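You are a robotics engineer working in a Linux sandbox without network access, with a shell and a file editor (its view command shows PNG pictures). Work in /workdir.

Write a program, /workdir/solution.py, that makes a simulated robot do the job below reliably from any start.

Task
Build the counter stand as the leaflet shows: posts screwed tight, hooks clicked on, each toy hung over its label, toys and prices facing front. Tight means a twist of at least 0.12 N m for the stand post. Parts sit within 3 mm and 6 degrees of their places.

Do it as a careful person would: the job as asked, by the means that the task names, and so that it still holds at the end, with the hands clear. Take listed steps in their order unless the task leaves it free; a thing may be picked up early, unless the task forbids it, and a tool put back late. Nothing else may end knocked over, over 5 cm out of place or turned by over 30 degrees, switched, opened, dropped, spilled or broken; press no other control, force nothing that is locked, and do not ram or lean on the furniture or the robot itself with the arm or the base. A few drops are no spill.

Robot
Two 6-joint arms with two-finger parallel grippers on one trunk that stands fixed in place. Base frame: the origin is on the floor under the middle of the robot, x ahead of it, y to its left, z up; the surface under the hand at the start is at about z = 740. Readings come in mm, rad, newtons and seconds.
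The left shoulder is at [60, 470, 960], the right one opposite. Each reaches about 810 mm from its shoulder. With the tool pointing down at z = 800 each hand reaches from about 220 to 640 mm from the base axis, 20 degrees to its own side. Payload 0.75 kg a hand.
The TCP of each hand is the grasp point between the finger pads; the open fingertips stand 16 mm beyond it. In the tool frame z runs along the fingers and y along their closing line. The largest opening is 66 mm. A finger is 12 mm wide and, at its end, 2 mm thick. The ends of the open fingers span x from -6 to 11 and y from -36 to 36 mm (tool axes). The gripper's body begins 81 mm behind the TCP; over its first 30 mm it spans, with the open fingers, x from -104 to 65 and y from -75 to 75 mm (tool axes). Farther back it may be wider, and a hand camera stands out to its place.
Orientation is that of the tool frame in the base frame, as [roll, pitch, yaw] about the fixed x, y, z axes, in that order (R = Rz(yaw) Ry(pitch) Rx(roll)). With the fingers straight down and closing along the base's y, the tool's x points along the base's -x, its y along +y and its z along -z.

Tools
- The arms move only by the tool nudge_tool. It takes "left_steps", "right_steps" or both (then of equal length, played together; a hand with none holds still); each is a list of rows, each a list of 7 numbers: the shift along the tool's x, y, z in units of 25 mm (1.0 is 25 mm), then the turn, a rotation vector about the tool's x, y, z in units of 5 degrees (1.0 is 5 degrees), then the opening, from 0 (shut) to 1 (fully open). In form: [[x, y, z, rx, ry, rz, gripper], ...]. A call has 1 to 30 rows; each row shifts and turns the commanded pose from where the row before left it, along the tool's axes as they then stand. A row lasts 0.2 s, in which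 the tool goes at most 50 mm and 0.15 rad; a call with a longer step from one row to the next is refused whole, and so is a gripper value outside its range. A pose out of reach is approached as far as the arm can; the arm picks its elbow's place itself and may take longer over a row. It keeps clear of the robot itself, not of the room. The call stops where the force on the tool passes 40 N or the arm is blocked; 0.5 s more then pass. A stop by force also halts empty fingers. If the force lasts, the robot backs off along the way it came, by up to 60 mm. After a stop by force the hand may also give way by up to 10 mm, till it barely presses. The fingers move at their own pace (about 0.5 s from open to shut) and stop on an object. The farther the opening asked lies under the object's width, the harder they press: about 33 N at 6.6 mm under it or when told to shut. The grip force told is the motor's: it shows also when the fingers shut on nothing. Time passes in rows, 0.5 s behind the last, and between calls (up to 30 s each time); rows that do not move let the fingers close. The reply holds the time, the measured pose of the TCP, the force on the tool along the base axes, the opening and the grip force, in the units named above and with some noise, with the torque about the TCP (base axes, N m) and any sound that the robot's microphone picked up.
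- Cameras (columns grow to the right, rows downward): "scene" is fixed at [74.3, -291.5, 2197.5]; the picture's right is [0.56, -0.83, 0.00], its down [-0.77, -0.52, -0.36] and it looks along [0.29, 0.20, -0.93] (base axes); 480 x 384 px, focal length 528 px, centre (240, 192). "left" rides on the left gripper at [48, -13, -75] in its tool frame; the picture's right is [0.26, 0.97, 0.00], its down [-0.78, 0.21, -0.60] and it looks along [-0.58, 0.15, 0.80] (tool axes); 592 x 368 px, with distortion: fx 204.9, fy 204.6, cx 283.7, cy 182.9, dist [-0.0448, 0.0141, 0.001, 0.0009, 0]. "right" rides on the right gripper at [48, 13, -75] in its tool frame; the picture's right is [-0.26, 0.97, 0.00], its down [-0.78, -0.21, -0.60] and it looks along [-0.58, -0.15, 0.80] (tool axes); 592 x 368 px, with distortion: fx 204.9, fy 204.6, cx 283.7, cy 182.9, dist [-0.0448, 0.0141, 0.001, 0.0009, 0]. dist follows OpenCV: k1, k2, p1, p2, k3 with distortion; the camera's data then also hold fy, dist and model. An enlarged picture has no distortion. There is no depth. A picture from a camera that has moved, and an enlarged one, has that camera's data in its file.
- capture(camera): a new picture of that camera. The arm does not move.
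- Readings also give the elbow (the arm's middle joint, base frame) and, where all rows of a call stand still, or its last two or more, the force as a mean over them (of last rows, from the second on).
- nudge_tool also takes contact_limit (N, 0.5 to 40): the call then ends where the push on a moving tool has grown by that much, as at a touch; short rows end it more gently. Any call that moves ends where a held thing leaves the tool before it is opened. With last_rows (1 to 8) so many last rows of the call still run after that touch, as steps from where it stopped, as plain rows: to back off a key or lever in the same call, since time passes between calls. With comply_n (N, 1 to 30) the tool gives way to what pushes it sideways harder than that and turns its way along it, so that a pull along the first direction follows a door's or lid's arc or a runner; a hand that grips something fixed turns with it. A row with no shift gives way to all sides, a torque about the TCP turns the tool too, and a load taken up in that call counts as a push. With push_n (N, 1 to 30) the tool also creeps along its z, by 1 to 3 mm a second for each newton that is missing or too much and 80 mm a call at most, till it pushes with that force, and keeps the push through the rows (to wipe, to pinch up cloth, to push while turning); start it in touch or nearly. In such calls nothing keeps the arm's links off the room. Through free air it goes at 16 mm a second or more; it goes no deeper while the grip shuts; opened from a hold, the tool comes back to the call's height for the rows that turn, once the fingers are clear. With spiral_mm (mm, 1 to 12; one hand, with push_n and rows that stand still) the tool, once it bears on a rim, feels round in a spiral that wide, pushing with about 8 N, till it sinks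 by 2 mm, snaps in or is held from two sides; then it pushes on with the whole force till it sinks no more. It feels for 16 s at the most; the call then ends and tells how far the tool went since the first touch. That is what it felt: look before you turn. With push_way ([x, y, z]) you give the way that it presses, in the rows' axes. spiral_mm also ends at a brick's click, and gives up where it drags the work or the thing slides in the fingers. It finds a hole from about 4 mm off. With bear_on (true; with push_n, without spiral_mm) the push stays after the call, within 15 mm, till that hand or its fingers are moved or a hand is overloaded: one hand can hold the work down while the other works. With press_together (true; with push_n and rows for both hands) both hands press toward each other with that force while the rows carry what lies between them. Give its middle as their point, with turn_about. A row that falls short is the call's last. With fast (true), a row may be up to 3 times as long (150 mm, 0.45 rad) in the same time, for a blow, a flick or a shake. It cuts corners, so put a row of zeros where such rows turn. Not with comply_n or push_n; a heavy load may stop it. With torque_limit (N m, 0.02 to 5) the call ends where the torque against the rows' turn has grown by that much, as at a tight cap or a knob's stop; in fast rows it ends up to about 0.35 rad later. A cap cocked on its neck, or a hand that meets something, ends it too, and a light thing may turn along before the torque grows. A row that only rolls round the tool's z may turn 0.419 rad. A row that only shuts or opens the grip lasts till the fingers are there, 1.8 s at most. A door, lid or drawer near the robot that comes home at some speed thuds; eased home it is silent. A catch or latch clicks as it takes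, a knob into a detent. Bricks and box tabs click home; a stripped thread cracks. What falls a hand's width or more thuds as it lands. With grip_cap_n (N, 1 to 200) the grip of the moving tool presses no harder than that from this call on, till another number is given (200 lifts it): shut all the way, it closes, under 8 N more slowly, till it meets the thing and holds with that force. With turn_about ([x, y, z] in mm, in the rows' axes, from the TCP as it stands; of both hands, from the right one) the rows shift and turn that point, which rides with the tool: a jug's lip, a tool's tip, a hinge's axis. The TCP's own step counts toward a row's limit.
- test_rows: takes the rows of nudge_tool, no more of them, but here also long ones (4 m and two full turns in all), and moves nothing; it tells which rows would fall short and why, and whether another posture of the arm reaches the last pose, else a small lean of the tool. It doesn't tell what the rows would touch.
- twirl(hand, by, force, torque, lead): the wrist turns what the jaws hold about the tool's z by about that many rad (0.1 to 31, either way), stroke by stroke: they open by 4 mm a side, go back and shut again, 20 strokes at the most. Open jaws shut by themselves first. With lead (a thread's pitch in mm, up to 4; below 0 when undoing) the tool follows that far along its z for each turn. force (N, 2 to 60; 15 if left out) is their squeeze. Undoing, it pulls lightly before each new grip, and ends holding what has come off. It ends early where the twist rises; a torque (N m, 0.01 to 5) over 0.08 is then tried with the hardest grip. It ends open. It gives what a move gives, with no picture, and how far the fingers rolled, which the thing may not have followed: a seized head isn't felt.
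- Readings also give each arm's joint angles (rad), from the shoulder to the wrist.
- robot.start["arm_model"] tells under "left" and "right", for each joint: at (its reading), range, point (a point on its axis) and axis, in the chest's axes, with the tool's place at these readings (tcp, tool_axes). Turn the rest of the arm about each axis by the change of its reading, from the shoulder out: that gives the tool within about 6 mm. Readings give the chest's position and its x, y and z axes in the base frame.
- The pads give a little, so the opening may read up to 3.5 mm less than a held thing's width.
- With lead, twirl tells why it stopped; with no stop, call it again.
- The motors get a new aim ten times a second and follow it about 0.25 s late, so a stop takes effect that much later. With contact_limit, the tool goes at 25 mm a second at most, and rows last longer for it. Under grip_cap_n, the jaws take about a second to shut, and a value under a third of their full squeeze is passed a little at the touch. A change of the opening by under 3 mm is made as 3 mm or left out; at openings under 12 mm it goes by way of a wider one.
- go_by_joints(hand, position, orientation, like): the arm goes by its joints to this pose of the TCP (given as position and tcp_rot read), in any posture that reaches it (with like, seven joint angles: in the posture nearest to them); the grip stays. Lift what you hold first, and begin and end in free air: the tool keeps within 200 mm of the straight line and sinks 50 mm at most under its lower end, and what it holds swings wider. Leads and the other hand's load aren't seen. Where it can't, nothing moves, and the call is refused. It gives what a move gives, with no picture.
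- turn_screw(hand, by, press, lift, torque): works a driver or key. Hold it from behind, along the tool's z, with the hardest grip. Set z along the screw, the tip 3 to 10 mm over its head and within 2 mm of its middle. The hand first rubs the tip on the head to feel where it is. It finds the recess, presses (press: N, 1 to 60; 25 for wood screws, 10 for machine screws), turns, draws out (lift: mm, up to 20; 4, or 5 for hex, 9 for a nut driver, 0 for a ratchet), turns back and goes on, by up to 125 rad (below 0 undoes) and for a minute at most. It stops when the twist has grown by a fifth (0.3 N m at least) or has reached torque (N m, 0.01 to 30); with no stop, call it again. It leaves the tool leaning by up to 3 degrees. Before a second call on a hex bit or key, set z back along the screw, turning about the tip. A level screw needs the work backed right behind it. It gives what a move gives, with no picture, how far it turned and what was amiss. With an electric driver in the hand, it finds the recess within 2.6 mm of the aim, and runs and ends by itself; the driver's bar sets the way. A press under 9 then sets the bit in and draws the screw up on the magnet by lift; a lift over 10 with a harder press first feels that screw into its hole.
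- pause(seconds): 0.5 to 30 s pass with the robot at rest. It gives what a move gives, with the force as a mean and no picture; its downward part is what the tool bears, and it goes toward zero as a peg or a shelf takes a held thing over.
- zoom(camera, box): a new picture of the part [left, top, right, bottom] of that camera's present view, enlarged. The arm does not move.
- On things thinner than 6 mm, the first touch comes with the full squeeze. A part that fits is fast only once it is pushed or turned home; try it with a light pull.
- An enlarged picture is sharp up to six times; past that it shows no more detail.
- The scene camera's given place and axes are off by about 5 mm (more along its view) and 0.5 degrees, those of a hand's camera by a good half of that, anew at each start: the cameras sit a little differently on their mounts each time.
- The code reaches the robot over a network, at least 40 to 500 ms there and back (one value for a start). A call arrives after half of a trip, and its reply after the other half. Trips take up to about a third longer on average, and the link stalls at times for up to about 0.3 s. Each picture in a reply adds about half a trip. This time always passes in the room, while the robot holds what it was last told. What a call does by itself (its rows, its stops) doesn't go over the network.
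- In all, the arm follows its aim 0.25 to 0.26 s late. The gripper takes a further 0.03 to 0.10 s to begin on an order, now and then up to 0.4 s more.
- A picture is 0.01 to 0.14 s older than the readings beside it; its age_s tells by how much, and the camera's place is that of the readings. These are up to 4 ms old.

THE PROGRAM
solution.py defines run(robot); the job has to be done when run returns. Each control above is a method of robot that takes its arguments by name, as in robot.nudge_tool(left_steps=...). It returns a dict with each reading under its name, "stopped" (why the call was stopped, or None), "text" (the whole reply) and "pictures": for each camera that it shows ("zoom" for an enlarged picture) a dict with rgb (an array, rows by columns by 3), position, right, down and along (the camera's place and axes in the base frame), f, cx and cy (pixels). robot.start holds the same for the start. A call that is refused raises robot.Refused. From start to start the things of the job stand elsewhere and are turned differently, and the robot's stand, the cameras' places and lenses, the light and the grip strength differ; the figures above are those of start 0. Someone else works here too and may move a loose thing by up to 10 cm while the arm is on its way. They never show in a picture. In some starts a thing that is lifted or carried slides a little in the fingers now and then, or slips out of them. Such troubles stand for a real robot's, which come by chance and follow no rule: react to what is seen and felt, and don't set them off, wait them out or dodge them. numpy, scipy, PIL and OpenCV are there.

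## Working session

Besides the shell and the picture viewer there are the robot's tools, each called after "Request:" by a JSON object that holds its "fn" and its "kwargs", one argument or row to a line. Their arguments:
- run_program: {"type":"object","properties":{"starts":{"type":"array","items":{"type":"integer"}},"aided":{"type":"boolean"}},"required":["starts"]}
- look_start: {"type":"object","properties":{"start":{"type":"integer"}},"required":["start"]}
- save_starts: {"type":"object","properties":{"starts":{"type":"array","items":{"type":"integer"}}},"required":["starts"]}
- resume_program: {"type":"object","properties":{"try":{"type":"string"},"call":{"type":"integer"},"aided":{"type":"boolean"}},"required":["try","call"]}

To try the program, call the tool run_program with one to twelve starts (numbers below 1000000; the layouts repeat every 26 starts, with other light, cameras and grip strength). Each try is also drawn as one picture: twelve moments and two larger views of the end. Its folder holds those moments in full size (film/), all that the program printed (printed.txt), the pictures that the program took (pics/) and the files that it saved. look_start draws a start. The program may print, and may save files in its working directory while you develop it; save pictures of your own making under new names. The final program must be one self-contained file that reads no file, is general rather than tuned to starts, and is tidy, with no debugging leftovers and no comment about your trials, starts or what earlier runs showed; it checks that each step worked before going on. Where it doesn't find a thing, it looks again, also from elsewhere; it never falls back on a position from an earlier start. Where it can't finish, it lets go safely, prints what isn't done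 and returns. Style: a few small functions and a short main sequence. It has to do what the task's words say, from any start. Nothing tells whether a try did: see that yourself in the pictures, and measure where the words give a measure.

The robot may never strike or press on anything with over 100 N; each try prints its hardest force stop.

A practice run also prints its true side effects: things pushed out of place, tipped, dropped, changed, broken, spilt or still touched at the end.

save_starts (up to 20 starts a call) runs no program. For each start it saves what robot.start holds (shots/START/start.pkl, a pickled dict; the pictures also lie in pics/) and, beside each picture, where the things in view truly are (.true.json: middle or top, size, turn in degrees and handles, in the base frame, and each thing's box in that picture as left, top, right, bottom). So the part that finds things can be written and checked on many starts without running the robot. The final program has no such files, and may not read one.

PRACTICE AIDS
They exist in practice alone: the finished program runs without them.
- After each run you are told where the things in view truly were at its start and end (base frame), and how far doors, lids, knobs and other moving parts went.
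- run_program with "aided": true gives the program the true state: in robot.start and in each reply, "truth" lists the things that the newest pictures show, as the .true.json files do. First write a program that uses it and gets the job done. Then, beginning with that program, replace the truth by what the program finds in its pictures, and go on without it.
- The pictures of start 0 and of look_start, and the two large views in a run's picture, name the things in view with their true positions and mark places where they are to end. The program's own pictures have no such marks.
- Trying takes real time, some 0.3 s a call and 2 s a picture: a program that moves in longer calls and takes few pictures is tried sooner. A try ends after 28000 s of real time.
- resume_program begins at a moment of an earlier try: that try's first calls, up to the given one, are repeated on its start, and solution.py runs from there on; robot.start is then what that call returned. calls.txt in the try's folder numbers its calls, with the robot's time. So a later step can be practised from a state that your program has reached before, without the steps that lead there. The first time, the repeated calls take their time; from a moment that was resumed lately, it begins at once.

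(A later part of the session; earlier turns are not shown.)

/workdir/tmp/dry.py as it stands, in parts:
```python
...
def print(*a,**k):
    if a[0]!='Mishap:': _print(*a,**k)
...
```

Request:
{"fn": "run_program", "kwargs": {
  "starts": [134,135,136,137,138,139,140,141,142,143,144,145]
}}

```text
start 134: the program ran to its end; ended at 2692 s after 1243 calls; force stops 0; side effects: none; picture: runs/052_start134/film.png
truly, at the start (base frame, mm): stand base middle [490.0, -8.0, 752.0], turned -100.0 degrees; hook bar middle [326.0, -54.0, 765.0], turned -90.0 degrees; yellow toy card middle [559.0, 501.0, 751.0], turned 169.0 degrees; blue toy card middle [445.0, 487.0, 751.0], turned 174.0 degrees; green toy card middle [700.0, 289.0, 751.0], turned -99.0 degrees; pink toy card middle [309.0, 528.0, 751.0], turned 42.0 degrees; price ticket holder middle [224.0, 23.0, 753.0], turned 97.0 degrees; price ticket holder middle [315.0, -485.0, 753.0], turned -156.0 degrees; price ticket holder middle [347.0, -405.0, 753.0], turned 25.0 degrees; price ticket holder middle [285.0, -290.0, 753.0], turned -158.0 degrees; header sign middle [276.0, -28.0, 770.0], turned -89.0 degrees; stand post middle [498.0, 325.0, 864.0], turned -73.0 degrees; stand post middle [520.0, 252.0, 864.0], turned -73.0 degrees; display hook middle [497.0, -318.0, 782.0], turned -76.0 degrees; display hook middle [508.0, -362.0, 782.0], turned -76.0 degrees; display hook middle [520.0, -407.0, 782.0], turned -76.0 degrees
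truly, at the end (base frame, mm): stand base middle [492.0, -7.0, 752.0], turned -101.0 degrees; hook bar middle [531.0, -15.0, 917.0], turned -101.0 degrees; yellow toy card middle [504.0, 120.0, 853.0], turned -101.0 degrees; blue toy card middle [490.0, 37.0, 853.0], turned -100.0 degrees; green toy card middle [472.0, -46.0, 853.0], turned -101.0 degrees; pink toy card middle [455.0, -130.0, 853.0], turned -101.0 degrees; price ticket holder middle [433.0, -39.0, 940.0], turned -101.0 degrees; price ticket holder middle [450.0, 44.0, 940.0], turned -101.0 degrees; price ticket holder middle [418.0, -122.0, 940.0], turned -101.0 degrees; price ticket holder middle [466.0, 127.0, 940.0], turned -101.0 degrees; header sign middle [533.0, -15.0, 977.0], turned -101.0 degrees; stand post middle [500.0, -184.0, 862.0], turned 171.0 degrees; stand post middle [566.0, 154.0, 862.0], turned -103.0 degrees; display hook middle [476.0, -47.0, 918.0], turned -101.0 degrees; display hook middle [492.0, 36.0, 918.0], turned -101.0 degrees; display hook middle [459.0, -131.0, 918.0], turned -101.0 degrees
The stand is built.

start 135: the program ran to its end; ended at 3020 s after 1312 calls; force stops 0; side effects: none; picture: runs/052_start135/film.png
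truly, at the start (base frame, mm): stand base middle [525.0, 50.0, 752.0], turned -90.0 degrees; hook bar middle [410.0, 50.0, 765.0], turned -90.0 degrees; yellow toy card middle [592.0, 489.0, 751.0], turned -10.0 degrees; blue toy card middle [269.0, 470.0, 751.0], turned 88.0 degrees; green toy card middle [666.0, 324.0, 751.0], turned 69.0 degrees; pink toy card middle [458.0, 490.0, 755.0], turned -112.0 degrees; price ticket holder middle [285.0, -294.0, 753.0], turned -50.0 degrees; price ticket holder middle [463.0, -347.0, 753.0], turned -50.0 degrees; price ticket holder middle [454.0, -262.0, 753.0], turned 33.0 degrees; price ticket holder middle [274.0, -98.0, 753.0], turned -94.0 degrees; header sign middle [322.0, 50.0, 770.0], turned -90.0 degrees; stand post middle [585.0, 413.0, 864.0], turned -90.0 degrees; stand post middle [585.0, 337.0, 864.0], turned -90.0 degrees; display hook middle [587.0, -162.0, 750.0], turned 164.0 degrees; display hook middle [556.0, -262.0, 782.0], turned -90.0 degrees; display hook middle [556.0, -308.0, 782.0], turned -90.0 degrees
truly, at the end (base frame, mm): stand base middle [511.0, 59.0, 752.0], turned -84.0 degrees; hook bar middle [551.0, 63.0, 917.0], turned -84.0 degrees; yellow toy card middle [486.0, 185.0, 853.0], turned -84.0 degrees; blue toy card middle [497.0, 101.0, 853.0], turned -85.0 degrees; green toy card middle [502.0, 15.0, 853.0], turned -84.0 degrees; pink toy card middle [512.0, -69.0, 853.0], turned -84.0 degrees; price ticket holder middle [464.0, 12.0, 940.0], turned -84.0 degrees; price ticket holder middle [455.0, 97.0, 940.0], turned -85.0 degrees; price ticket holder middle [473.0, -73.0, 940.0], turned -83.0 degrees; price ticket holder middle [447.0, 180.0, 940.0], turned -84.0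 degrees; header sign middle [553.0, 63.0, 977.0], turned -84.0 degrees; stand post middle [570.0, -108.0, 862.0], turned 105.0 degrees; stand post middle [535.0, 234.0, 862.0], turned -95.0 degrees; display hook middle [516.0, -69.0, 917.0], turned -84.0 degrees; display hook middle [489.0, 185.0, 917.0], turned -84.0 degrees; display hook middle [498.0, 101.0, 917.0], turned -85.0 degrees
The stand is built.

start 136: the program ran to its end; ended at 2682 s after 1452 calls; force stops 0; side effects: none; picture: runs/052_start136/film.png
truly, at the start (base frame, mm): stand base middle [525.0, 50.0, 752.0], turned -90.0 degrees; hook bar middle [413.0, 42.0, 765.0], turned -91.0 degrees; yellow toy card middle [478.0, 576.0, 751.0], turned -65.0 degrees; blue toy card middle [713.0, 204.0, 751.0], turned -3.0 degrees; green toy card middle [303.0, 307.0, 754.0], turned -58.0 degrees; pink toy card middle [503.0, 432.0, 751.0], turned -144.0 degrees; price ticket holder middle [458.0, -408.0, 753.0], turned 38.0 degrees; price ticket holder middle [329.0, -414.0, 753.0], turned 89.0 degrees; price ticket holder middle [333.0, -194.0, 753.0], turned 16.0 degrees; price ticket holder middle [335.0, -113.0, 753.0], turned -117.0 degrees; header sign middle [278.0, 42.0, 770.0], turned 92.0 degrees; stand post middle [621.0, 397.0, 864.0], turned -93.0 degrees; stand post middle [618.0, 321.0, 864.0], turned -93.0 degrees; display hook middle [655.0, -156.0, 762.0], turned -125.0 degrees; display hook middle [609.0, -233.0, 782.0], turned -118.0 degrees; display hook middle [588.0, -274.0, 782.0], turned -118.0 degrees
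truly, at the end (base frame, mm): stand base middle [500.0, 56.0, 752.0], turned -84.0 degrees; hook bar middle [540.0, 60.0, 917.0], turned -84.0 degrees; yellow toy card middle [473.0, 181.0, 853.0], turned -84.0 degrees; blue toy card middle [483.0, 97.0, 853.0], turned -84.0 degrees; green toy card middle [492.0, 12.0, 853.0], turned -83.0 degrees; pink toy card middle [501.0, -72.0, 853.0], turned -83.0 degrees; price ticket holder middle [463.0, -76.0, 940.0], turned -84.0 degrees; price ticket holder middle [435.0, 176.0, 940.0], turned -83.0 degrees; price ticket holder middle [444.0, 92.0, 940.0], turned -84.0 degrees; price ticket holder middle [454.0, 8.0, 940.0], turned -84.0 degrees; header sign middle [542.0, 60.0, 977.0], turned 96.0 degrees; stand post middle [523.0, 231.0, 862.0], turned -17.0 degrees; stand post middle [561.0, -111.0, 862.0], turned 142.0 degrees; display hook middle [506.0, -72.0, 917.0], turned -84.0 degrees; display hook middle [477.0, 181.0, 917.0], turned -83.0 degrees; display hook middle [487.0, 97.0, 917.0], turned -84.0 degrees
Mishap: the left hand is held up
Mishap: the left hand is held up
The stand is built.

start 137: the program ran to its end; ended at 2580 s after 1424 calls; force stops 0; side effects: none; picture: runs/052_start137/film.png
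truly, at the start (base frame, mm): stand base middle [475.0, 60.0, 752.0], turned -90.0 degrees; hook bar middle [371.0, -45.0, 765.0], turned 88.0 degrees; yellow toy card middle [687.0, 131.0, 751.0], turned -165.0 degrees; blue toy card middle [642.0, 87.0, 752.0], turned 106.0 degrees; green toy card middle [454.0, 361.0, 751.0], turned 93.0 degrees; pink toy card middle [664.0, 364.0, 751.0], turned 135.0 degrees; price ticket holder middle [332.0, -284.0, 753.0], turned -108.0 degrees; price ticket holder middle [423.0, -469.0, 753.0], turned -61.0 degrees; price ticket holder middle [592.0, -273.0, 753.0], turned 85.0 degrees; price ticket holder middle [376.0, -323.0, 753.0], turned 92.0 degrees; header sign middle [265.0, 25.0, 770.0], turned -86.0 degrees; stand post middle [535.0, 413.0, 864.0], turned -90.0 degrees; stand post middle [535.0, 337.0, 864.0], turned -90.0 degrees; display hook middle [469.0, -243.0, 782.0], turned -76.0 degrees; display hook middle [480.0, -288.0, 782.0], turned -76.0 degrees; display hook middle [491.0, -333.0, 782.0], turned -76.0 degrees
truly, at the end (base frame, mm): stand base middle [480.0, 59.0, 752.0], turned -90.0 degrees; hook bar middle [520.0, 59.0, 917.0], turned -90.0 degrees; yellow toy card middle [468.0, 187.0, 853.0], turned -91.0 degrees; blue toy card middle [468.0, 101.0, 853.0], turned -90.0 degrees; green toy card middle [469.0, 17.0, 853.0], turned -90.0 degrees; pink toy card middle [468.0, -68.0, 853.0], turned -90.0 degrees; price ticket holder middle [428.0, 187.0, 940.0], turned -90.0 degrees; price ticket holder middle [430.0, -68.0, 940.0], turned -90.0 degrees; price ticket holder middle [429.0, 17.0, 940.0], turned -90.0 degrees; price ticket holder middle [428.0, 101.0, 940.0], turned -90.0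 degrees; header sign middle [522.0, 59.0, 977.0], turned -90.0 degrees; stand post middle [523.0, -113.0, 862.0], turned 159.0 degrees; stand post middle [520.0, 231.0, 862.0], turned 163.0 degrees; display hook middle [470.0, 187.0, 918.0], turned -90.0 degrees; display hook middle [471.0, 101.0, 918.0], turned -90.0 degrees; display hook middle [472.0, 17.0, 918.0], turned -90.0 degrees
Mishap: stopped in row 3 (left hand): the held thing left the tool; the commanded pose is now the measured one
The stand is built.

start 138: the program ran to its end; ended at 3856 s after 1725 calls; force stops 0; side effects: none; picture: runs/052_start138/film.png
truly, at the start (base frame, mm): stand base middle [546.0, 38.0, 752.0], turned -96.0 degrees; hook bar middle [421.0, 69.0, 765.0], turned -93.0 degrees; yellow toy card middle [407.0, 473.0, 800.0], turned 45.0 degrees; blue toy card middle [754.0, 346.0, 751.0], turned -171.0 degrees; green toy card middle [627.0, 489.0, 751.0], turned 169.0 degrees; pink toy card middle [275.0, 181.0, 751.0], turned -175.0 degrees; price ticket holder middle [352.0, -198.0, 753.0], turned 176.0 degrees; price ticket holder middle [436.0, -184.0, 753.0], turned -95.0 degrees; price ticket holder middle [423.0, -321.0, 753.0], turned 43.0 degrees; price ticket holder middle [368.0, -442.0, 753.0], turned -164.0 degrees; header sign middle [351.0, 64.0, 770.0], turned -87.0 degrees; stand post middle [609.0, 358.0, 864.0], turned -87.0 degrees; stand post middle [613.0, 282.0, 864.0], turned -87.0 degrees; display hook middle [576.0, -204.0, 782.0], turned -90.0 degrees; display hook middle [576.0, -250.0, 782.0], turned -90.0 degrees; display hook middle [576.0, -296.0, 782.0], turned -90.0 degrees
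truly, at the end (base frame, mm): stand base middle [500.0, 28.0, 752.0], turned -81.0 degrees; hook bar middle [540.0, 35.0, 917.0], turned -81.0 degrees; yellow toy card middle [468.0, 152.0, 853.0], turned -81.0 degrees; blue toy card middle [482.0, 68.0, 853.0], turned -81.0 degrees; green toy card middle [496.0, -16.0, 853.0], turned -80.0 degrees; pink toy card middle [511.0, -100.0, 853.0], turned -80.0 degrees; price ticket holder middle [457.0, -22.0, 940.0], turned -81.0 degrees; price ticket holder middle [443.0, 62.0, 940.0], turned -81.0 degrees; price ticket holder middle [429.0, 145.0, 940.0], turned -81.0 degrees; price ticket holder middle [471.0, -106.0, 940.0], turned -81.0 degrees; header sign middle [541.0, 35.0, 977.0], turned -81.0 degrees; stand post middle [570.0, -135.0, 862.0], turned 60.0 degrees; stand post middle [513.0, 205.0, 862.0], turned -79.0 degrees; display hook middle [485.0, 69.0, 918.0], turned -81.0 degrees; display hook middle [499.0, -15.0, 918.0], turned -81.0 degrees; display hook middle [513.0, -99.0, 918.0], turned -81.0 degrees
Mishap: the hook is not where it was
Mishap: the hook is not where it was
The stand is built.

start 139: the program ran to its end; ended at 3249 s after 1605 calls; force stops 0; side effects: none; picture: runs/052_start139/film.png
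truly, at the start (base frame, mm): stand base middle [522.0, 50.0, 752.0], turned -89.0 degrees; hook bar middle [410.0, 50.0, 765.0], turned -90.0 degrees; yellow toy card middle [355.0, 254.0, 754.0], turned -63.0 degrees; blue toy card middle [582.0, 369.0, 751.0], turned 117.0 degrees; green toy card middle [279.0, 280.0, 758.0], turned 103.0 degrees; pink toy card middle [369.0, 559.0, 751.0], turned -16.0 degrees; price ticket holder middle [652.0, -329.0, 753.0], turned 177.0 degrees; price ticket holder middle [308.0, -421.0, 753.0], turned -13.0 degrees; price ticket holder middle [475.0, -440.0, 753.0], turned 22.0 degrees; price ticket holder middle [383.0, -329.0, 753.0], turned -68.0 degrees; header sign middle [325.0, -44.0, 770.0], turned -97.0 degrees; stand post middle [697.0, 342.0, 864.0], turned -67.0 degrees; stand post middle [727.0, 272.0, 864.0], turned -67.0 degrees; display hook middle [519.0, -207.0, 782.0], turned -77.0 degrees; display hook middle [530.0, -251.0, 782.0], turned -77.0 degrees; display hook middle [540.0, -296.0, 782.0], turned -77.0 degrees
truly, at the end (base frame, mm): stand base middle [506.0, 61.0, 752.0], turned -83.0 degrees; hook bar middle [546.0, 66.0, 917.0], turned -83.0 degrees; yellow toy card middle [486.0, 186.0, 853.0], turned -79.0 degrees; blue toy card middle [491.0, 102.0, 853.0], turned -83.0 degrees; green toy card middle [499.0, 17.0, 853.0], turned -83.0 degrees; pink toy card middle [510.0, -67.0, 853.0], turned -83.0 degrees; price ticket holder middle [461.0, 13.0, 940.0], turned -83.0 degrees; price ticket holder middle [471.0, -72.0, 940.0], turned -83.0 degrees; price ticket holder middle [451.0, 96.0, 940.0], turned -83.0 degrees; price ticket holder middle [441.0, 181.0, 940.0], turned -83.0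 degrees; header sign middle [548.0, 65.0, 977.0], turned -83.0 degrees; stand post middle [569.0, -105.0, 862.0], turned 154.0 degrees; stand post middle [527.0, 237.0, 862.0], turned -64.0 degrees; display hook middle [493.0, 102.0, 918.0], turned -83.0 degrees; display hook middle [513.0, -67.0, 918.0], turned -83.0 degrees; display hook middle [503.0, 18.0, 918.0], turned -83.0 degrees
Mishap: the toy card is not where it was
Mishap: the left arm cannot follow a straight line here
The stand is built.

start 140: the program ran to its end; ended at 2989 s after 1320 calls; force stops 0; side effects: none; picture: runs/052_start140/film.png
truly, at the start (base frame, mm): stand base middle [516.0, 35.0, 752.0], turned -87.0 degrees; hook bar middle [410.0, 50.0, 765.0], turned -90.0 degrees; yellow toy card middle [556.0, 314.0, 751.0], turned -174.0 degrees; blue toy card middle [327.0, 393.0, 757.0], turned 48.0 degrees; green toy card middle [309.0, 219.0, 751.0], turned -74.0 degrees; pink toy card middle [510.0, 476.0, 751.0], turned -171.0 degrees; price ticket holder middle [404.0, -424.0, 753.0], turned -71.0 degrees; price ticket holder middle [485.0, -242.0, 753.0], turned -83.0 degrees; price ticket holder middle [664.0, -140.0, 753.0], turned -124.0 degrees; price ticket holder middle [387.0, -201.0, 753.0], turned -3.0 degrees; header sign middle [308.0, -14.0, 770.0], turned -84.0 degrees; stand post middle [653.0, 439.0, 864.0], turned -79.0 degrees; stand post middle [668.0, 364.0, 864.0], turned -79.0 degrees; display hook middle [556.0, -216.0, 782.0], turned -90.0 degrees; display hook middle [556.0, -262.0, 782.0], turned -90.0 degrees; display hook middle [556.0, -308.0, 782.0], turned -90.0 degrees
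truly, at the end (base frame, mm): stand base middle [492.0, 42.0, 752.0], turned -80.0 degrees; hook bar middle [531.0, 49.0, 917.0], turned -80.0 degrees; yellow toy card middle [459.0, 166.0, 853.0], turned -80.0 degrees; blue toy card middle [472.0, 82.0, 853.0], turned -80.0 degrees; green toy card middle [486.0, -2.0, 853.0], turned -81.0 degrees; pink toy card middle [499.0, -86.0, 853.0], turned -80.0 degrees; price ticket holder middle [420.0, 159.0, 940.0], turned -80.0 degrees; price ticket holder middle [448.0, -8.0, 940.0], turned -81.0 degrees; price ticket holder middle [462.0, -92.0, 940.0], turned -80.0 degrees; price ticket holder middle [434.0, 75.0, 940.0], turned -80.0 degrees; header sign middle [533.0, 49.0, 977.0], turned -80.0 degrees; stand post middle [562.0, -121.0, 862.0], turned 44.0 degrees; stand post middle [504.0, 219.0, 862.0], turned -161.0 degrees; display hook middle [462.0, 166.0, 918.0], turned -80.0 degrees; display hook middle [476.0, 82.0, 918.0], turned -80.0 degrees; display hook middle [490.0, -1.0, 918.0], turned -80.0 degrees
Mishap: stopped in row 6 (left hand): the held thing left the tool; the commanded pose is now the measured one
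The stand is built.

start 141: the program ran to its end; ended at 2953 s after 1613 calls; force stops 0; side effects: none; picture: runs/052_start141/film.png
truly, at the start (base frame, mm): stand base middle [475.0, 100.0, 752.0], turned -90.0 degrees; hook bar middle [366.0, 72.0, 765.0], turned 90.0 degrees; yellow toy card middle [648.0, 200.0, 751.0], turned -7.0 degrees; blue toy card middle [435.0, 450.0, 751.0], turned -55.0 degrees; green toy card middle [486.0, 575.0, 751.0], turned -154.0 degrees; pink toy card middle [267.0, 567.0, 751.0], turned -63.0 degrees; price ticket holder middle [399.0, -429.0, 753.0], turned 118.0 degrees; price ticket holder middle [264.0, -131.0, 753.0], turned -86.0 degrees; price ticket holder middle [413.0, -337.0, 753.0], turned -2.0 degrees; price ticket holder middle [416.0, -231.0, 753.0], turned -166.0 degrees; header sign middle [304.0, 126.0, 770.0], turned -91.0 degrees; stand post middle [602.0, 472.0, 864.0], turned -111.0 degrees; stand post middle [574.0, 401.0, 864.0], turned -111.0 degrees; display hook middle [592.0, -154.0, 782.0], turned -96.0 degrees; display hook middle [587.0, -200.0, 782.0], turned -96.0 degrees; display hook middle [582.0, -246.0, 782.0], turned -96.0 degrees
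truly, at the end (base frame, mm): stand base middle [475.0, 98.0, 752.0], turned -92.0 degrees; hook bar middle [514.0, 97.0, 917.0], turned -92.0 degrees; yellow toy card middle [467.0, 226.0, 853.0], turned -92.0 degrees; blue toy card middle [465.0, 141.0, 853.0], turned -92.0 degrees; green toy card middle [461.0, 56.0, 853.0], turned -92.0 degrees; pink toy card middle [459.0, -29.0, 853.0], turned -92.0 degrees; price ticket holder middle [419.0, -27.0, 940.0], turned -91.0 degrees; price ticket holder middle [428.0, 227.0, 940.0], turned -92.0 degrees; price ticket holder middle [422.0, 58.0, 940.0], turned -92.0 degrees; price ticket holder middle [424.0, 143.0, 940.0], turned -92.0 degrees; header sign middle [517.0, 97.0, 977.0], turned 88.0 degrees; stand post middle [511.0, -75.0, 862.0], turned 166.0 degrees; stand post middle [522.0, 269.0, 862.0], turned 129.0 degrees; display hook middle [470.0, 226.0, 918.0], turned -92.0 degrees; display hook middle [467.0, 141.0, 918.0], turned -92.0 degrees; display hook middle [465.0, 56.0, 918.0], turned -92.0 degrees
The stand is built.

start 142: the program ran to its end; ended at 2695 s after 1359 calls; force stops 0; side effects: none; picture: runs/052_start142/film.png
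truly, at the start (base frame, mm): stand base middle [541.0, 55.0, 752.0], turned -19.0 degrees; hook bar middle [288.0, 44.0, 765.0], turned 95.0 degrees; yellow toy card middle [536.0, 269.0, 751.0], turned -9.0 degrees; blue toy card middle [431.0, 329.0, 751.0], turned 119.0 degrees; green toy card middle [242.0, 515.0, 754.0], turned -169.0 degrees; pink toy card middle [329.0, 441.0, 751.0], turned -85.0 degrees; price ticket holder middle [446.0, -157.0, 753.0], turned -70.0 degrees; price ticket holder middle [367.0, -119.0, 753.0], turned -35.0 degrees; price ticket holder middle [328.0, -224.0, 753.0], turned 105.0 degrees; price ticket holder middle [243.0, -215.0, 753.0], turned 82.0 degrees; header sign middle [218.0, 100.0, 770.0], turned -90.0 degrees; stand post middle [480.0, 447.0, 864.0], turned -82.0 degrees; stand post middle [491.0, 371.0, 864.0], turned -82.0 degrees; display hook middle [473.0, -230.0, 782.0], turned -88.0 degrees; display hook middle [475.0, -276.0, 782.0], turned -88.0 degrees; display hook middle [477.0, -322.0, 782.0], turned -88.0 degrees
truly, at the end (base frame, mm): stand base middle [504.0, 84.0, 752.0], turned -75.0 degrees; hook bar middle [543.0, 94.0, 917.0], turned -75.0 degrees; yellow toy card middle [460.0, 204.0, 853.0], turned -74.0 degrees; blue toy card middle [482.0, 122.0, 853.0], turned -75.0 degrees; green toy card middle [504.0, 40.0, 853.0], turned -75.0 degrees; pink toy card middle [525.0, -42.0, 853.0], turned -78.0 degrees; price ticket holder middle [422.0, 194.0, 940.0], turned -75.0 degrees; price ticket holder middle [444.0, 112.0, 940.0], turned -75.0 degrees; price ticket holder middle [487.0, -53.0, 940.0], turned -75.0 degrees; price ticket holder middle [465.0, 29.0, 940.0], turned -75.0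 degrees; header sign middle [544.0, 95.0, 977.0], turned -75.0 degrees; stand post middle [589.0, -71.0, 862.0], turned -52.0 degrees; stand post middle [500.0, 261.0, 862.0], turned -93.0 degrees; display hook middle [463.0, 205.0, 918.0], turned -75.0 degrees; display hook middle [485.0, 123.0, 918.0], turned -75.0 degrees; display hook middle [507.0, 41.0, 918.0], turned -75.0 degrees
The stand is built.

start 143: the program ran to its end; ended at 3010 s after 1433 calls; force stops 0; side effects: none; picture: runs/052_start143/film.png
truly, at the start (base frame, mm): stand base middle [544.0, -32.0, 752.0], turned -89.0 degrees; hook bar middle [410.0, 29.0, 765.0], turned 90.0 degrees; yellow toy card middle [576.0, 170.0, 761.0], turned -17.0 degrees; blue toy card middle [303.0, 379.0, 771.0], turned 110.0 degrees; green toy card middle [539.0, 480.0, 751.0], turned 67.0 degrees; pink toy card middle [472.0, 313.0, 751.0], turned 143.0 degrees; price ticket holder middle [447.0, -452.0, 753.0], turned 179.0 degrees; price ticket holder middle [288.0, -499.0, 753.0], turned 15.0 degrees; price ticket holder middle [348.0, -229.0, 753.0], turned -39.0 degrees; price ticket holder middle [276.0, -346.0, 753.0], turned -15.0 degrees; header sign middle [334.0, -1.0, 770.0], turned -94.0 degrees; stand post middle [599.0, 359.0, 864.0], turned -51.0 degrees; stand post middle [647.0, 300.0, 864.0], turned -51.0 degrees; display hook middle [506.0, -266.0, 782.0], turned -90.0 degrees; display hook middle [506.0, -312.0, 782.0], turned -90.0 degrees; display hook middle [506.0, -358.0, 782.0], turned -90.0 degrees
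truly, at the end (base frame, mm): stand base middle [492.0, 102.0, 752.0], turned -90.0 degrees; hook bar middle [532.0, 102.0, 917.0], turned -90.0 degrees; yellow toy card middle [482.0, 230.0, 853.0], turned -90.0 degrees; blue toy card middle [480.0, 145.0, 853.0], turned -90.0 degrees; green toy card middle [479.0, 59.0, 853.0], turned -89.0 degrees; pink toy card middle [479.0, -25.0, 853.0], turned -90.0 degrees; price ticket holder middle [441.0, 60.0, 940.0], turned -90.0 degrees; price ticket holder middle [441.0, -24.0, 940.0], turned -90.0 degrees; price ticket holder middle [441.0, 230.0, 940.0], turned -90.0 degrees; price ticket holder middle [441.0, 145.0, 940.0], turned -90.0 degrees; header sign middle [535.0, 102.0, 977.0], turned -90.0 degrees; stand post middle [534.0, -70.0, 862.0], turned -174.0 degrees; stand post middle [535.0, 274.0, 862.0], turned -150.0 degrees; display hook middle [484.0, 230.0, 918.0], turned -90.0 degrees; display hook middle [484.0, 145.0, 918.0], turned -90.0 degrees; display hook middle [484.0, 60.0, 918.0], turned -90.0 degrees
Mishap: the left hand is held up
Mishap: the toy card is not where it was
The stand is built.

start 144: the program ran to its end; ended at 3027 s after 1490 calls; force stops 0; side effects: none; picture: runs/052_start144/film.png
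truly, at the start (base frame, mm): stand base middle [498.0, 40.0, 752.0], turned -86.0 degrees; hook bar middle [347.0, 41.0, 765.0], turned 84.0 degrees; yellow toy card middle [601.0, 518.0, 751.0], turned 113.0 degrees; blue toy card middle [424.0, 554.0, 751.0], turned 161.0 degrees; green toy card middle [261.0, 461.0, 755.0], turned -165.0 degrees; pink toy card middle [349.0, 543.0, 766.0], turned 127.0 degrees; price ticket holder middle [355.0, -407.0, 753.0], turned 81.0 degrees; price ticket holder middle [437.0, -246.0, 753.0], turned -16.0 degrees; price ticket holder middle [452.0, -328.0, 753.0], turned -111.0 degrees; price ticket holder middle [392.0, -380.0, 753.0], turned 88.0 degrees; header sign middle [256.0, 104.0, 770.0], turned -94.0 degrees; stand post middle [454.0, 369.0, 864.0], turned -79.0 degrees; stand post middle [468.0, 294.0, 864.0], turned -79.0 degrees; display hook middle [535.0, -242.0, 782.0], turned -90.0 degrees; display hook middle [535.0, -288.0, 782.0], turned -90.0 degrees; display hook middle [535.0, -334.0, 782.0], turned -90.0 degrees
truly, at the end (base frame, mm): stand base middle [495.0, 40.0, 752.0], turned -88.0 degrees; hook bar middle [535.0, 41.0, 917.0], turned -88.0 degrees; yellow toy card middle [478.0, 167.0, 853.0], turned -89.0 degrees; blue toy card middle [483.0, 82.0, 853.0], turned -88.0 degrees; green toy card middle [483.0, -3.0, 853.0], turned -88.0 degrees; pink toy card middle [486.0, -88.0, 853.0], turned -88.0 degrees; price ticket holder middle [447.0, -89.0, 940.0], turned -88.0 degrees; price ticket holder middle [445.0, -4.0, 940.0], turned -88.0 degrees; price ticket holder middle [440.0, 166.0, 940.0], turned -89.0 degrees; price ticket holder middle [442.0, 81.0, 940.0], turned -88.0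 degrees; header sign middle [537.0, 41.0, 977.0], turned -88.0 degrees; stand post middle [542.0, -131.0, 862.0], turned -73.0 degrees; stand post middle [531.0, 213.0, 862.0], turned -109.0 degrees; display hook middle [482.0, 167.0, 918.0], turned -89.0 degrees; display hook middle [485.0, 82.0, 918.0], turned -88.0 degrees; display hook middle [487.0, -3.0, 918.0], turned -88.0 degrees
Mishap: the hook does not click on
Mishap: the toy card is not where it was
The stand is built.

start 145: the program ran to its end; ended at 3125 s after 1523 calls; force stops 0; side effects: none; picture: runs/052_start145/film.png
truly, at the start (base frame, mm): stand base middle [541.0, 140.0, 752.0], turned -95.0 degrees; hook bar middle [381.0, 148.0, 765.0], turned -78.0 degrees; yellow toy card middle [339.0, 579.0, 751.0], turned -37.0 degrees; blue toy card middle [603.0, 584.0, 751.0], turned -123.0 degrees; green toy card middle [314.0, 466.0, 754.0], turned -95.0 degrees; pink toy card middle [480.0, 541.0, 751.0], turned -178.0 degrees; price ticket holder middle [354.0, -357.0, 753.0], turned 138.0 degrees; price ticket holder middle [360.0, -188.0, 753.0], turned -101.0 degrees; price ticket holder middle [361.0, -87.0, 753.0], turned 8.0 degrees; price ticket holder middle [428.0, -131.0, 753.0], turned 65.0 degrees; header sign middle [297.0, 67.0, 770.0], turned -88.0 degrees; stand post middle [585.0, 463.0, 864.0], turned -90.0 degrees; stand post middle [585.0, 387.0, 864.0], turned -90.0 degrees; display hook middle [562.0, -128.0, 770.0], turned -122.0 degrees; display hook middle [566.0, -189.0, 782.0], turned -96.0 degrees; display hook middle [561.0, -235.0, 782.0], turned -96.0 degrees
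truly, at the end (base frame, mm): stand base middle [521.0, 135.0, 752.0], turned -89.0 degrees; hook bar middle [561.0, 136.0, 917.0], turned -89.0 degrees; yellow toy card middle [508.0, 262.0, 853.0], turned -89.0 degrees; blue toy card middle [509.0, 177.0, 853.0], turned -89.0 degrees; green toy card middle [511.0, 92.0, 853.0], turned -89.0 degrees; pink toy card middle [512.0, 8.0, 853.0], turned -89.0 degrees; price ticket holder middle [468.0, 261.0, 940.0], turned -89.0 degrees; price ticket holder middle [472.0, 91.0, 940.0], turned -89.0 degrees; price ticket holder middle [474.0, 8.0, 940.0], turned -89.0 degrees; price ticket holder middle [470.0, 176.0, 940.0], turned -89.0 degrees; header sign middle [564.0, 135.0, 977.0], turned -89.0 degrees; stand post middle [567.0, -36.0, 862.0], turned 168.0 degrees; stand post middle [559.0, 308.0, 862.0], turned -89.0 degrees; display hook middle [514.0, 92.0, 918.0], turned -89.0 degrees; display hook middle [510.0, 262.0, 918.0], turned -89.0 degrees; display hook middle [516.0, 8.0, 918.0], turned -89.0 degrees
The stand is built.
```

```bash
cd /workdir; cat > tmp/ft.py <<'EOF'
import re,glob,sys,numpy as np
for f in sorted(glob.glob('/workdir/runs/%s_*/log.txt'%sys.argv[1])):
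    out=[];cur=None
    for l in open(f):
        if 'SWING' in l: cur=[l.split('SWING')[1].split()[:3],[]]; out.append(cur)
        if 'FELT' in l: cur[1].append([float(x) for x in l.split('FELT')[1].split()])
    s=f.split('/')[3][9:]
    for h,a in out:
        a=np.array(a)
        if not len(a): s+=' | %s none'%h; continue
        t=a[a[:,0]>=1080]; lo=a[a[:,0]<900]
        s+=' | %s %s%s sq%.0f loose %.2f n%d tight %.2f'%(h[0],h[2][0],h[1],a[:,3].mean(),lo[:,2].mean() if len(lo) else 0,len(t),t[-5:,2].mean() if len(t) else 0)
    print(s)
EOF
python tmp/ft.py 052; for s in 136 138 139 143 144; do echo == $s; grep -B7 MISHAP runs/052_start$s/log.txt | grep -v "PRINT\|CHECKP" | sed -E 's/ [0-9]+s c[0-9]+\]//; s/dq \[[^]]*\]//; s/ +/ /g' | cut -c1-130; done
```

```text
134 | 20 l26 sq33 loose -0.00 n7 tight 0.11 | 20 r36 sq33 loose 0.02 n8 tight 0.07
135 | 20 l30 sq32 loose 0.02 n7 tight 0.13 | 20 r24 sq32 loose 0.00 n7 tight 0.08
136 | 20 l22 sq33 loose 0.02 n7 tight 0.19 | 20 r24 sq33 loose 0.00 n20 tight 0.00
137 | 20 l36 sq28 loose 0.07 n17 tight 0.07 | 20 r29 sq28 loose 0.00 n20 tight -0.00
138 | 20 l22 sq33 loose 0.04 n7 tight 0.13 | 20 r24 sq33 loose 0.04 n20 tight -0.04
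139 | 20 l32 sq31 loose 0.04 n7 tight 0.08 | 20 r23 sq31 loose 0.02 n7 tight 0.22
140 | 20 l32 sq26 loose 0.04 n7 tight 0.10 | 20 r25 sq26 loose 0.01 n17 tight 0.09
141 | 20 l36 sq24 loose 0.04 n17 tight 0.08 | 28 l16 sq24 loose 0.00 n8 tight 0.08 | 20 r25 sq24 loose -0.00 n20 tight -0.02 | 28 r10 sq24 loose 0.00 n11 tight 0.07
142 | 20 l36 sq28 loose 0.06 n20 tight 0.07 | 20 r15 sq28 loose 0.01 n7 tight 0.08
143 | 20 l23 sq25 loose 0.03 n20 tight 0.02 | 20 r25 sq25 loose 0.07 n20 tight -0.04
144 | 20 l36 sq24 loose -0.01 n7 tight 0.09 | 20 r25 sq24 loose -0.02 n7 tight 0.11 | 28 r12 sq24 loose 0.00 n7 tight 0.24
145 | 20 l31 sq26 loose -0.01 n16 tight 0.08 | 20 r15 sq26 loose 0.01 n18 tight 0.07
== 136
[946 fit l_toy_card ok share 0.78 sur 0.1 inno [-0.2 -0.2 0.2 -0. -0. -0. ] at [719.6 198.8 752.5]
[947 move l 3 2.1s tcp [692.5 259.8 776.2] miss [3.5 1.3 8.9] F [-2.3 1. 4. ] w 24.3
[948 move l 2 1.6s tcp [692.5 259.3 776.5] miss [3.5 0.8 9.2] F [-2.1 2. 5.8] w 24.3
[949 move l 2 1.7s tcp [693. 259.3 776.6] miss [4. 0.9 9.3] F [-0.2 1.6 5.7] w 24.3
[950 move l 3 1.6s tcp [692.6 258.8 777. ] miss [3.6 0.4 9.7] F [1.3 0.3 8.6] w 24.3
[951 move l 3 1.6s tcp [692.3 258.5 776.7] miss [3.3 0.1 9.4] F [-1.3 0.6 9.8] w 24.3
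[951 MISHAP the left hand is held up [24.3, 66.0]
--
[962 fit l_toy_card ok share 0.57 sur 3.9 inno [ 0.1 0.4 2. 0.2 -0.9 0.1] at [719.7 196.8 752.5]
[963 move l 4 2.3s tcp [690. 274.7 788. ] miss [ 4.1 4. 10.3] F [-4.3 1.5 5.4] w 24.3
[964 move l 3 1.8s tcp [691.1 273.1 788.2] miss [ 5.1 2.4 10.6] F [3.4 0.1 5.7] w 24.3
[965 move l 3 1.7s tcp [690.6 273.1 788. ] miss [ 4.7 2.4 10.4] F [0.3 0.6 8.4] w 24.3
[966 move l 3 1.6s tcp [690.2 273.2 788.1] miss [ 4.3 2.5 10.5] F [0. 2.3 9.3] w 24.3
[967 move l 3 1.6s tcp [690.4 273.1 787.9] miss [ 4.4 2.4 10.3] F [-2.6 0.7 10.5] w 24.3
[967 MISHAP the left hand is held up [24.3, 66.0]
== 138
[909 move r 2 2.0s tcp [ 575.8 -270.1 806.2] miss [ 2.4 -3. 0.6] F [ 0.1 -0.9 2.1] w 15.9
[910 move r 2 2.0s tcp [ 574.9 -267.9 808.3] miss [ 1.6 -0.8 2.7] F [-0.1 -0.7 1.6] w 16.1
[911 move r 2 2.0s tcp [ 574.5 -267.4 806. ] miss [ 1.1 -0.4 0.4] F [ 1.4 -0.8 1.1] w 16.1
[912 fit r_hook FAIL share 0.19 sur 0.1 inno [-0.1 -0. -0.2 -0. -0. -0. ] at [ 580.7 -251. 781.3]
[913 fit s_hook FAIL share 0.25 sur 2.0 inno [ 1. 1.1 -0.1 0. -0. -0.1] at [ 580.7 -251. 781.3]
[914 fit l_hook FAIL share 0.00 sur 0.0 inno [-0. -0. 0. 0. -0. -0.] at [ 580.7 -251. 781.3]
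[915 fit r_hook FAIL share 0.21 sur 1.5 inno [-0.1 0.3 0.9 0.1 -0.1 -0.1] at [ 580.7 -251. 781.3]
[915 MISHAP the hook is not where it was [0.0, 16.1]
--
[945 move r 4 10.5s tcp [ 580.8 -243.9 818.9] miss [ 6.7 -1.3 8. ] F [-0.7 -0.2 5.2] w 14.8
[946 move r 3 1.9s tcp [ 575.2 -243.1 815.7] miss [ 1.2 -0.4 4.8] F [-4. -0.6 6.6] w 14.8
[947 move r 2 1.9s tcp [ 573.6 -242.5 808.2] miss [-0.4 0.2 -2.7] F [-0.7 -0.6 1.7] w 15.4
[948 fit r_hook FAIL share 0.18 sur 0.8 inno [-1.2 0.4 -0.4 -0.1 0.1 0.1] at [ 584.9 -195.7 782. ]
[949 fit s_hook FAIL share 0.37 sur 19.6 inno [-3. 8.2 0.7 0.2 -0.1 0.2] at [ 584.9 -195.7 782. ]
[950 fit l_hook FAIL share 0.00 sur 0.0 inno [ 0. -0. -0. -0. 0. -0.] at [ 584.9 -195.7 782. ]
[951 fit r_hook FAIL share 0.20 sur 0.5 inno [-1. -0.2 -0.3 -0.1 0.1 0.2] at [ 584.9 -195.7 782. ]
[951 MISHAP the hook is not where it was [13.0, 15.4]
== 139
[1012 move l 2 1.6s tcp [308.8 273.9 786.9] miss [ 2.3 -0.9 1.5] F [-0.3 -1.2 1.4] w 24.2
[1013 move l 2 1.7s tcp [309.7 273.7 785.8] miss [ 3.2 -1. 0.4] F [-0.2 -0.8 1.6] w 23.6
[1014 move l 2 1.6s tcp [306.7 274.2 785.7] miss [ 0.2 -0.5 0.3] F [ 0.9 -0.6 0.5] w 24.2
[1015 fit l_toy_card FAIL share 0.23 sur 1.4 inno [ 0.6 0.7 -0.1 0. -0.1 -0.1] at [365.4 255. 754.7]
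[1016 fit s_toy_card FAIL share 0.50 sur 8.9 inno [ 1.8 -0.1 -1.1 -0.2 -0.8 0.1] at [365.4 255. 754.7]
[1017 fit l_toy_card FAIL share 0.20 sur 1.4 inno [ 0.4 0.7 0.2 0.1 0. -0.1] at [365.4 255. 754.7]
[1018 fit r_toy_card FAIL share 0.00 sur 0.0 inno [ 0. 0. 0. -0. -0. -0.] at [365.4 255. 754.7]
[1018 MISHAP the toy card is not where it was [24.2, 0.0]
--
[1256 move l 4 4.3s tcp [526.8 38.8 916.2] miss [-1.1 -0.4 4. ] F [-7.5 6.7 -2.6] w 0.3
[1257 fit r_toy_card ok share 0.86 sur 0.2 inno [ 0. 0.6 -0.1 0.2 -0. 0. ] at [523.7 6.1 860.1]
[1257 fit r_hook ok share 0.65 sur 1.5 inno [-0.1 0.4 0.3 -0.3 0. -0. ] at [529.4 5.9 919. ]
[1258 fit l_toy_card ok share 0.70 sur 2.2 inno [-0.8 -0.5 -0.5 -0.3 -0.1 0.1] at [524.6 5.7 860.8]
[1258 fit l_hook ok share 0.66 sur 1.3 inno [ 0.6 -0.6 0.3 -0.1 0.1 0. ] at [529. 5.6 919.1]
[1258 STEP 3 ([[0.9, -0.5, 6.5]], [0.1, -0.0, -0.0]) [-7.5 6.7 -2.6]
[1258 MISHAP the left arm cannot follow a straight line here [0.3, 65.7]
== 143
[1089 fit l_toy_card ok share 0.76 sur 1.8 inno [-0.2 -0.3 -0.4 -0.3 0.1 0.1] at [475.2 316.5 753.1]
[1090 move l 3 2.6s tcp [421.9 288.7 783. ] miss [ 8.9 -4.8 14.1] F [-0.9 -0.3 18.8] w 24.3
[1091 move l 3 2.0s tcp [422.3 288.9 783. ] miss [ 9.3 -4.6 14.1] F [ 1.3 1. 18.6] w 24.3
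[1092 move l 3 2.1s tcp [422.1 289. 781.2] miss [ 9.1 -4.5 12.3] F [ 2. -1.1 16.3] w 24.6
[1093 move l 3 2.1s tcp [422. 289.1 781.3] miss [ 9. -4.4 12.4] F [ 1.4 -1.4 14.2] w 24.6
[1094 move l 3 2.0s tcp [422. 289.1 781.1] miss [ 8.9 -4.4 12.2] F [ 0.6 -0.7 16.4] w 24.6
[1094 MISHAP the left hand is held up [24.6, 14.6]
--
[1102 move l 2 1.8s tcp [547.1 369. 799.2] miss [ 5. -2.9 -1.7] F [ 3.9 0.7 -0.9] w 27.0
[1103 move l 2 1.9s tcp [546.9 369.5 801.5] miss [ 4.8 -2.4 0.6] F [ 3. 0.1 -1.1] w 27.0
[1104 move l 2 2.0s tcp [545.1 370.9 802.5] miss [ 3.1 -1. 1.5] F [-2.4 0.2 -0.3] w 27.0
[1105 fit l_toy_card FAIL share 0.68 sur 32.5 inno [-1.3 -1.2 4.8 0. -3.1 -0.3] at [475.2 316.5 753.1]
[1106 fit s_toy_card FAIL share 0.94 sur 57.0 inno [-1.3 0.5 5.1 -0.2 -4.2 -0.1] at [475.2 316.5 753.1]
[1107 fit l_toy_card FAIL share 0.72 sur 33.3 inno [-1.3 -1.4 4.7 0. -3.1 -0.3] at [475.2 316.5 753.1]
[1108 fit r_toy_card FAIL share 0.00 sur 0.0 inno [-0. -0. 0. -0. -0. -0.] at [475.2 316.5 753.1]
[1108 MISHAP the toy card is not where it was [27.0, 14.6]
== 144
[786 move l 2 1.7s tcp [525. 94.4 937.4] miss [-0.2 0.6 -2. ] F [ 3.4 -3.1 0. ] w 0.0
[787 move l 2 1.8s tcp [524.2 94.9 937.2] miss [-1. 1.1 -2.2] F [ 0.2 0.4 -1. ] w 0.0
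[788 move l 2 1.8s tcp [525. 93.8 939.3] miss [-0.2 -0. -0.2] F [ 0.2 -0.7 -0.6] w 0.0
[789 move l 2 1.9s tcp [525.4 93.4 936.4] miss [ 0.2 -0.4 5. ] F [-0.6 0.8 3.1] w 0.0
[790 move l 8 2.6s tcp [523.5 95.7 938. ] miss [-1.7 1.9 6.6] F [-3.7 3.7 -0.1] w 0.0
[790 PUSH 27 [-3.7 3.7 -0.1] False
[791 move l 5 2.3s tcp [525.6 93.4 974. ] miss [ 0.5 -0.4 0.7] F [ 2.4 -1.5 0.4] w 0.0
[791 MISHAP the hook does not click on [0.0, 16.8]
--
[1104 move r 2 6.7s tcp [ 38.6 -250.5 1118.9] miss [-1.1 -0.9 -0.8] F [ 1.2 -1.4 0. ] w 66.1
[1106 move l 4 6.3s tcp [274.4 564.3 798. ] miss [-0.1 4.3 -0.1] F [ 1.5 1.1 -0.7] w 24.5
[1107 move l 2 1.8s tcp [272.6 561.7 798.3] miss [-1.6 2.1 0.1] F [ 0.2 0.3 -2.4] w 24.5
[1108 fit l_toy_card FAIL share 0.18 sur 1.7 inno [-0.7 1.2 -0.1 0.2 -0.1 -0. ] at [264.7 463.4 755.7]
[1109 fit s_toy_card FAIL share 0.19 sur 0.6 inno [-0.8 -0.2 -1. -0.1 0.1 0. ] at [264.7 463.4 755.7]
[1110 fit l_toy_card FAIL share 0.20 sur 0.9 inno [ 0.5 1. -0.3 0.1 0.1 0.1] at [264.7 463.4 755.7]
[1111 fit r_toy_card FAIL share 0.20 sur 0.7 inno [-0.9 -0.1 -0.9 -0.2 0.1 -0.2] at [264.7 463.4 755.7]
[1111 MISHAP the toy card is not where it was [24.5, 66.1]
```

```bash
cd /workdir; cp solution.py tmp/solution_052.py; for s in 136 137 138 143; do echo $s $(grep FELT runs/052_start$s/log.txt | tail -14 | head -1) / $(grep FELT runs/052_start$s/log.txt | tail -1); done
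cat > solution.py <<'EOF'
def run(robot):
    t=robot.capture(camera='scene')['truth']; t=t if isinstance(t,list) else t['scene']
    print([(x['name'],x.get('centre',x.get('middle')),x.get('yaw')) for x in t if 'post' in x['name'] or 'base' in x['name']])
EOF
./lg 052_start144 'INSTALL|PUSH|SITS|STEP|TEXT|MISHAP' 150 740 830;  ./lg 052_start139 'INSTALL|PUSH|SITS|STEP|TEXT|MISHAP|move' 150 1245 1275
```

```text
136 [501 1079s c64] FELT 1104 18.9 0.05 32.9 / [580 1204s c65] FELT 1104 19.0 0.14 33.3
137 [590 1243s c83] FELT 1176 18.7 0.03 27.9 / [662 1346s c85] FELT 1176 18.7 0.0 27.5
138 [656 1750s c166] FELT 1104 18.4 0.09 32.5 / [724 1879s c167] FELT 1104 18.6 -0.01 33.1
143 [568 1386s c77] FELT 1152 18.6 0.1 25.5 / [637 1515s c78] FELT 1152 18.9 -0.1 24.7
756 STEP 1 ([[-0.5, 0.6, 1.6]], [0.0, -0.8, -0.1]) [-3.4 -3.3 0]
760 SITS hook ([[0.5, 0.5, 1.4]], [1.1, -1.1, 0.2])
772 PUSH 17 [-3.9 2.9 0.8] False
781 PUSH 22 [-4.1 2.6 -0.2] False
790 PUSH 27 [-3.7 3.7 -0.1] False
791 MISHAP the hook does not click on [0.0, 16.8]
798 INSTALL hook 4 1
801 SITS hook ([[0.5, 0.7, 1.5]], [1.1, -2.9, -0.3])
810 TEXT ['heard: snap']
810 PUSH 17 [0.2 -0.1 -0.7] True
811 INSTALL hook 5 0
1245 move l 2 2.4s tcp [504.9 38.2 910.3] miss [0.8 -0.7 -2.6] dq [0.1 7.4 -5.1 -0.4 -2 1.1] F [5.6 -4.4 1.3] w 0.3
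1246 move l 2 1.7s tcp [503.9 39.4 910.6] miss [-0.1 0.4 -2.3] dq [-0.3 4.1 -0.9 2.2 1.9 0.4] F [2.8 -1.8 0.1] w 0.3
1247 move l 2 1.6s tcp [503.4 39.6 910.6] miss [-0.6 0.7 -2.3] dq [1.4 3.3 0.6 -4 3.5 0.8] F [-0.3 0.6 -0.3] w 0.3
1248 move l 2 1.7s tcp [504.1 37.8 915.2] miss [0 -1.1 2.2] dq [-0.4 0.9 -8.6 -2.6 5 -1.7] F [3.6 -4.2 -0.3] w 0.3
1249 move l 2 1.6s tcp [505.4 38.6 915.6] miss [1.3 -0.3 2.7] dq [2.1 1.7 -11.2 -3 5.6 -0.5] F [0.4 -0.8 -0.5] w 0.3
1251 STEP 2 ([[0.8, -22.2, 5.5]], [0.2, -0.2, 0.2]) [0.4 -0.8 -0.5]
1252 move l 2 2.5s tcp [504.4 39.8 910.7] miss [0.4 0.7 -2.5] dq [1 0.2 7.9 0.5 -7.3 2.3] F [6.3 -6.3 2.1] w 0.3
1253 move l 2 1.7s tcp [504 40.1 913.5] miss [0 1 0.2] dq [0.3 -0.7 0 3.2 3.6 -2.3] F [-4.2 4.4 -1.6] w 0.3
1255 STEP 2 ([[-0.1, -23.5, 3.6]], [0.1, 0.3, 0.1]) [-4.2 4.4 -1.6]
1256 move l 4 4.3s tcp [526.8 38.8 916.2] miss [-1.1 -0.4 4] dq [-1.6 -0.7 -12.1 0.3 13.8 -1.3] F [-7.5 6.7 -2.6] w 0.3
1258 STEP 3 ([[0.9, -0.5, 6.5]], [0.1, -0.0, -0.0]) [-7.5 6.7 -2.6]
1258 MISHAP the left arm cannot follow a straight line here [0.3, 65.7]
1261 move l 4 8.8s tcp [40.9 250.6 1114.4] miss [0.4 0.5 -5.5] dq [6.6 0.7 18 -5.6 -9.4 10.8] F [0.3 0.1 -0.2] w 14.3
1262 move r 2 4.5s tcp [38.8 -247.8 1118.5] miss [-1 1.8 -0.7] dq [0.2 3.7 -0.3 3.9 -6.6 1.2] F [-0.5 -2.2 -2] w 65.7
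1266 INSTALL toy card 10 1
1267 move l 2 7.3s tcp [426 -23.8 921.3] miss [0.1 0.1 5.8] dq [1.1 -9.9 -1.7 -4.3 2.6 1.6] F [-3.3 8.7 0.3] w 14.3
1270 SITS toy card ([[0.1, 0.2, 0.1]], [0.7, -0.7, 0.4])
1270 INSTALL toy card 8 0
1273 move l 3 10.7s tcp [326.8 481.3 793.1] miss [-1.5 0.8 0.2] dq [-3.3 4.1 1.6 -1.7 7 -11.1] F [1.4 -0.2 -1.8] w 24.2
1275 move l 4 2.3s tcp [330.2 501.8 776.7] miss [-2.2 -0.1 -0.5] dq [-4.1 3 0.9 -9.1 2.1 -1.6] F [0.2 0.5 -2.5] w 24.2
```

Request:
{"fn": "resume_program", "kwargs": {
  "try": "052_start136",
  "call": 503,
  "aided": true
}}

```text
start 136: the program ran to its end; ended at 1081 s after 1 calls; force stops 0; side effects: none; picture: runs/053_start136/film.png
truly, at the start (base frame, mm): stand base middle [525.0, 50.0, 752.0], turned -90.0 degrees; hook bar middle [413.0, 42.0, 765.0], turned -91.0 degrees; yellow toy card middle [478.0, 576.0, 751.0], turned -65.0 degrees; blue toy card middle [713.0, 204.0, 751.0], turned -3.0 degrees; green toy card middle [303.0, 307.0, 754.0], turned -58.0 degrees; pink toy card middle [503.0, 432.0, 751.0], turned -144.0 degrees; price ticket holder middle [458.0, -408.0, 753.0], turned 38.0 degrees; price ticket holder middle [329.0, -414.0, 753.0], turned 89.0 degrees; price ticket holder middle [333.0, -194.0, 753.0], turned 16.0 degrees; price ticket holder middle [335.0, -113.0, 753.0], turned -117.0 degrees; header sign middle [278.0, 42.0, 770.0], turned 92.0 degrees; stand post middle [621.0, 397.0, 864.0], turned -93.0 degrees; stand post middle [618.0, 321.0, 864.0], turned -93.0 degrees; display hook middle [655.0, -156.0, 762.0], turned -125.0 degrees; display hook middle [609.0, -233.0, 782.0], turned -118.0 degrees; display hook middle [588.0, -274.0, 782.0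], turned -118.0 degrees
truly, at the end (base frame, mm): stand base middle [525.0, 49.0, 752.0], turned -91.0 degrees; hook bar middle [413.0, 42.0, 765.0], turned -91.0 degrees; yellow toy card middle [478.0, 576.0, 751.0], turned -65.0 degrees; blue toy card middle [713.0, 204.0, 751.0], turned -3.0 degrees; green toy card middle [303.0, 307.0, 754.0], turned -58.0 degrees; pink toy card middle [503.0, 432.0, 751.0], turned -144.0 degrees; price ticket holder middle [458.0, -408.0, 753.0], turned 38.0 degrees; price ticket holder middle [333.0, -194.0, 753.0], turned 16.0 degrees; price ticket holder middle [335.0, -113.0, 753.0], turned -117.0 degrees; header sign middle [278.0, 42.0, 770.0], turned 92.0 degrees; stand post middle [570.0, 220.0, 862.0], turned -24.0 degrees; stand post middle [565.0, -124.0, 862.0], turned 135.0 degrees; display hook middle [655.0, -156.0, 762.0], turned -125.0 degrees; display hook middle [609.0, -233.0, 782.0], turned -118.0 degrees; display hook middle [588.0, -274.0, 782.0], turned -118.0 degrees; display hook middle [600.0, -414.0, 762.0], turned 91.0 degrees
[('stand base', [525.0, 49.0, 752.0], -91.0), ('stand post', [570.0, 220.0, 862.0], -24.0), ('stand post', [565.0, -124.0, 862.0], 135.0)]
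```

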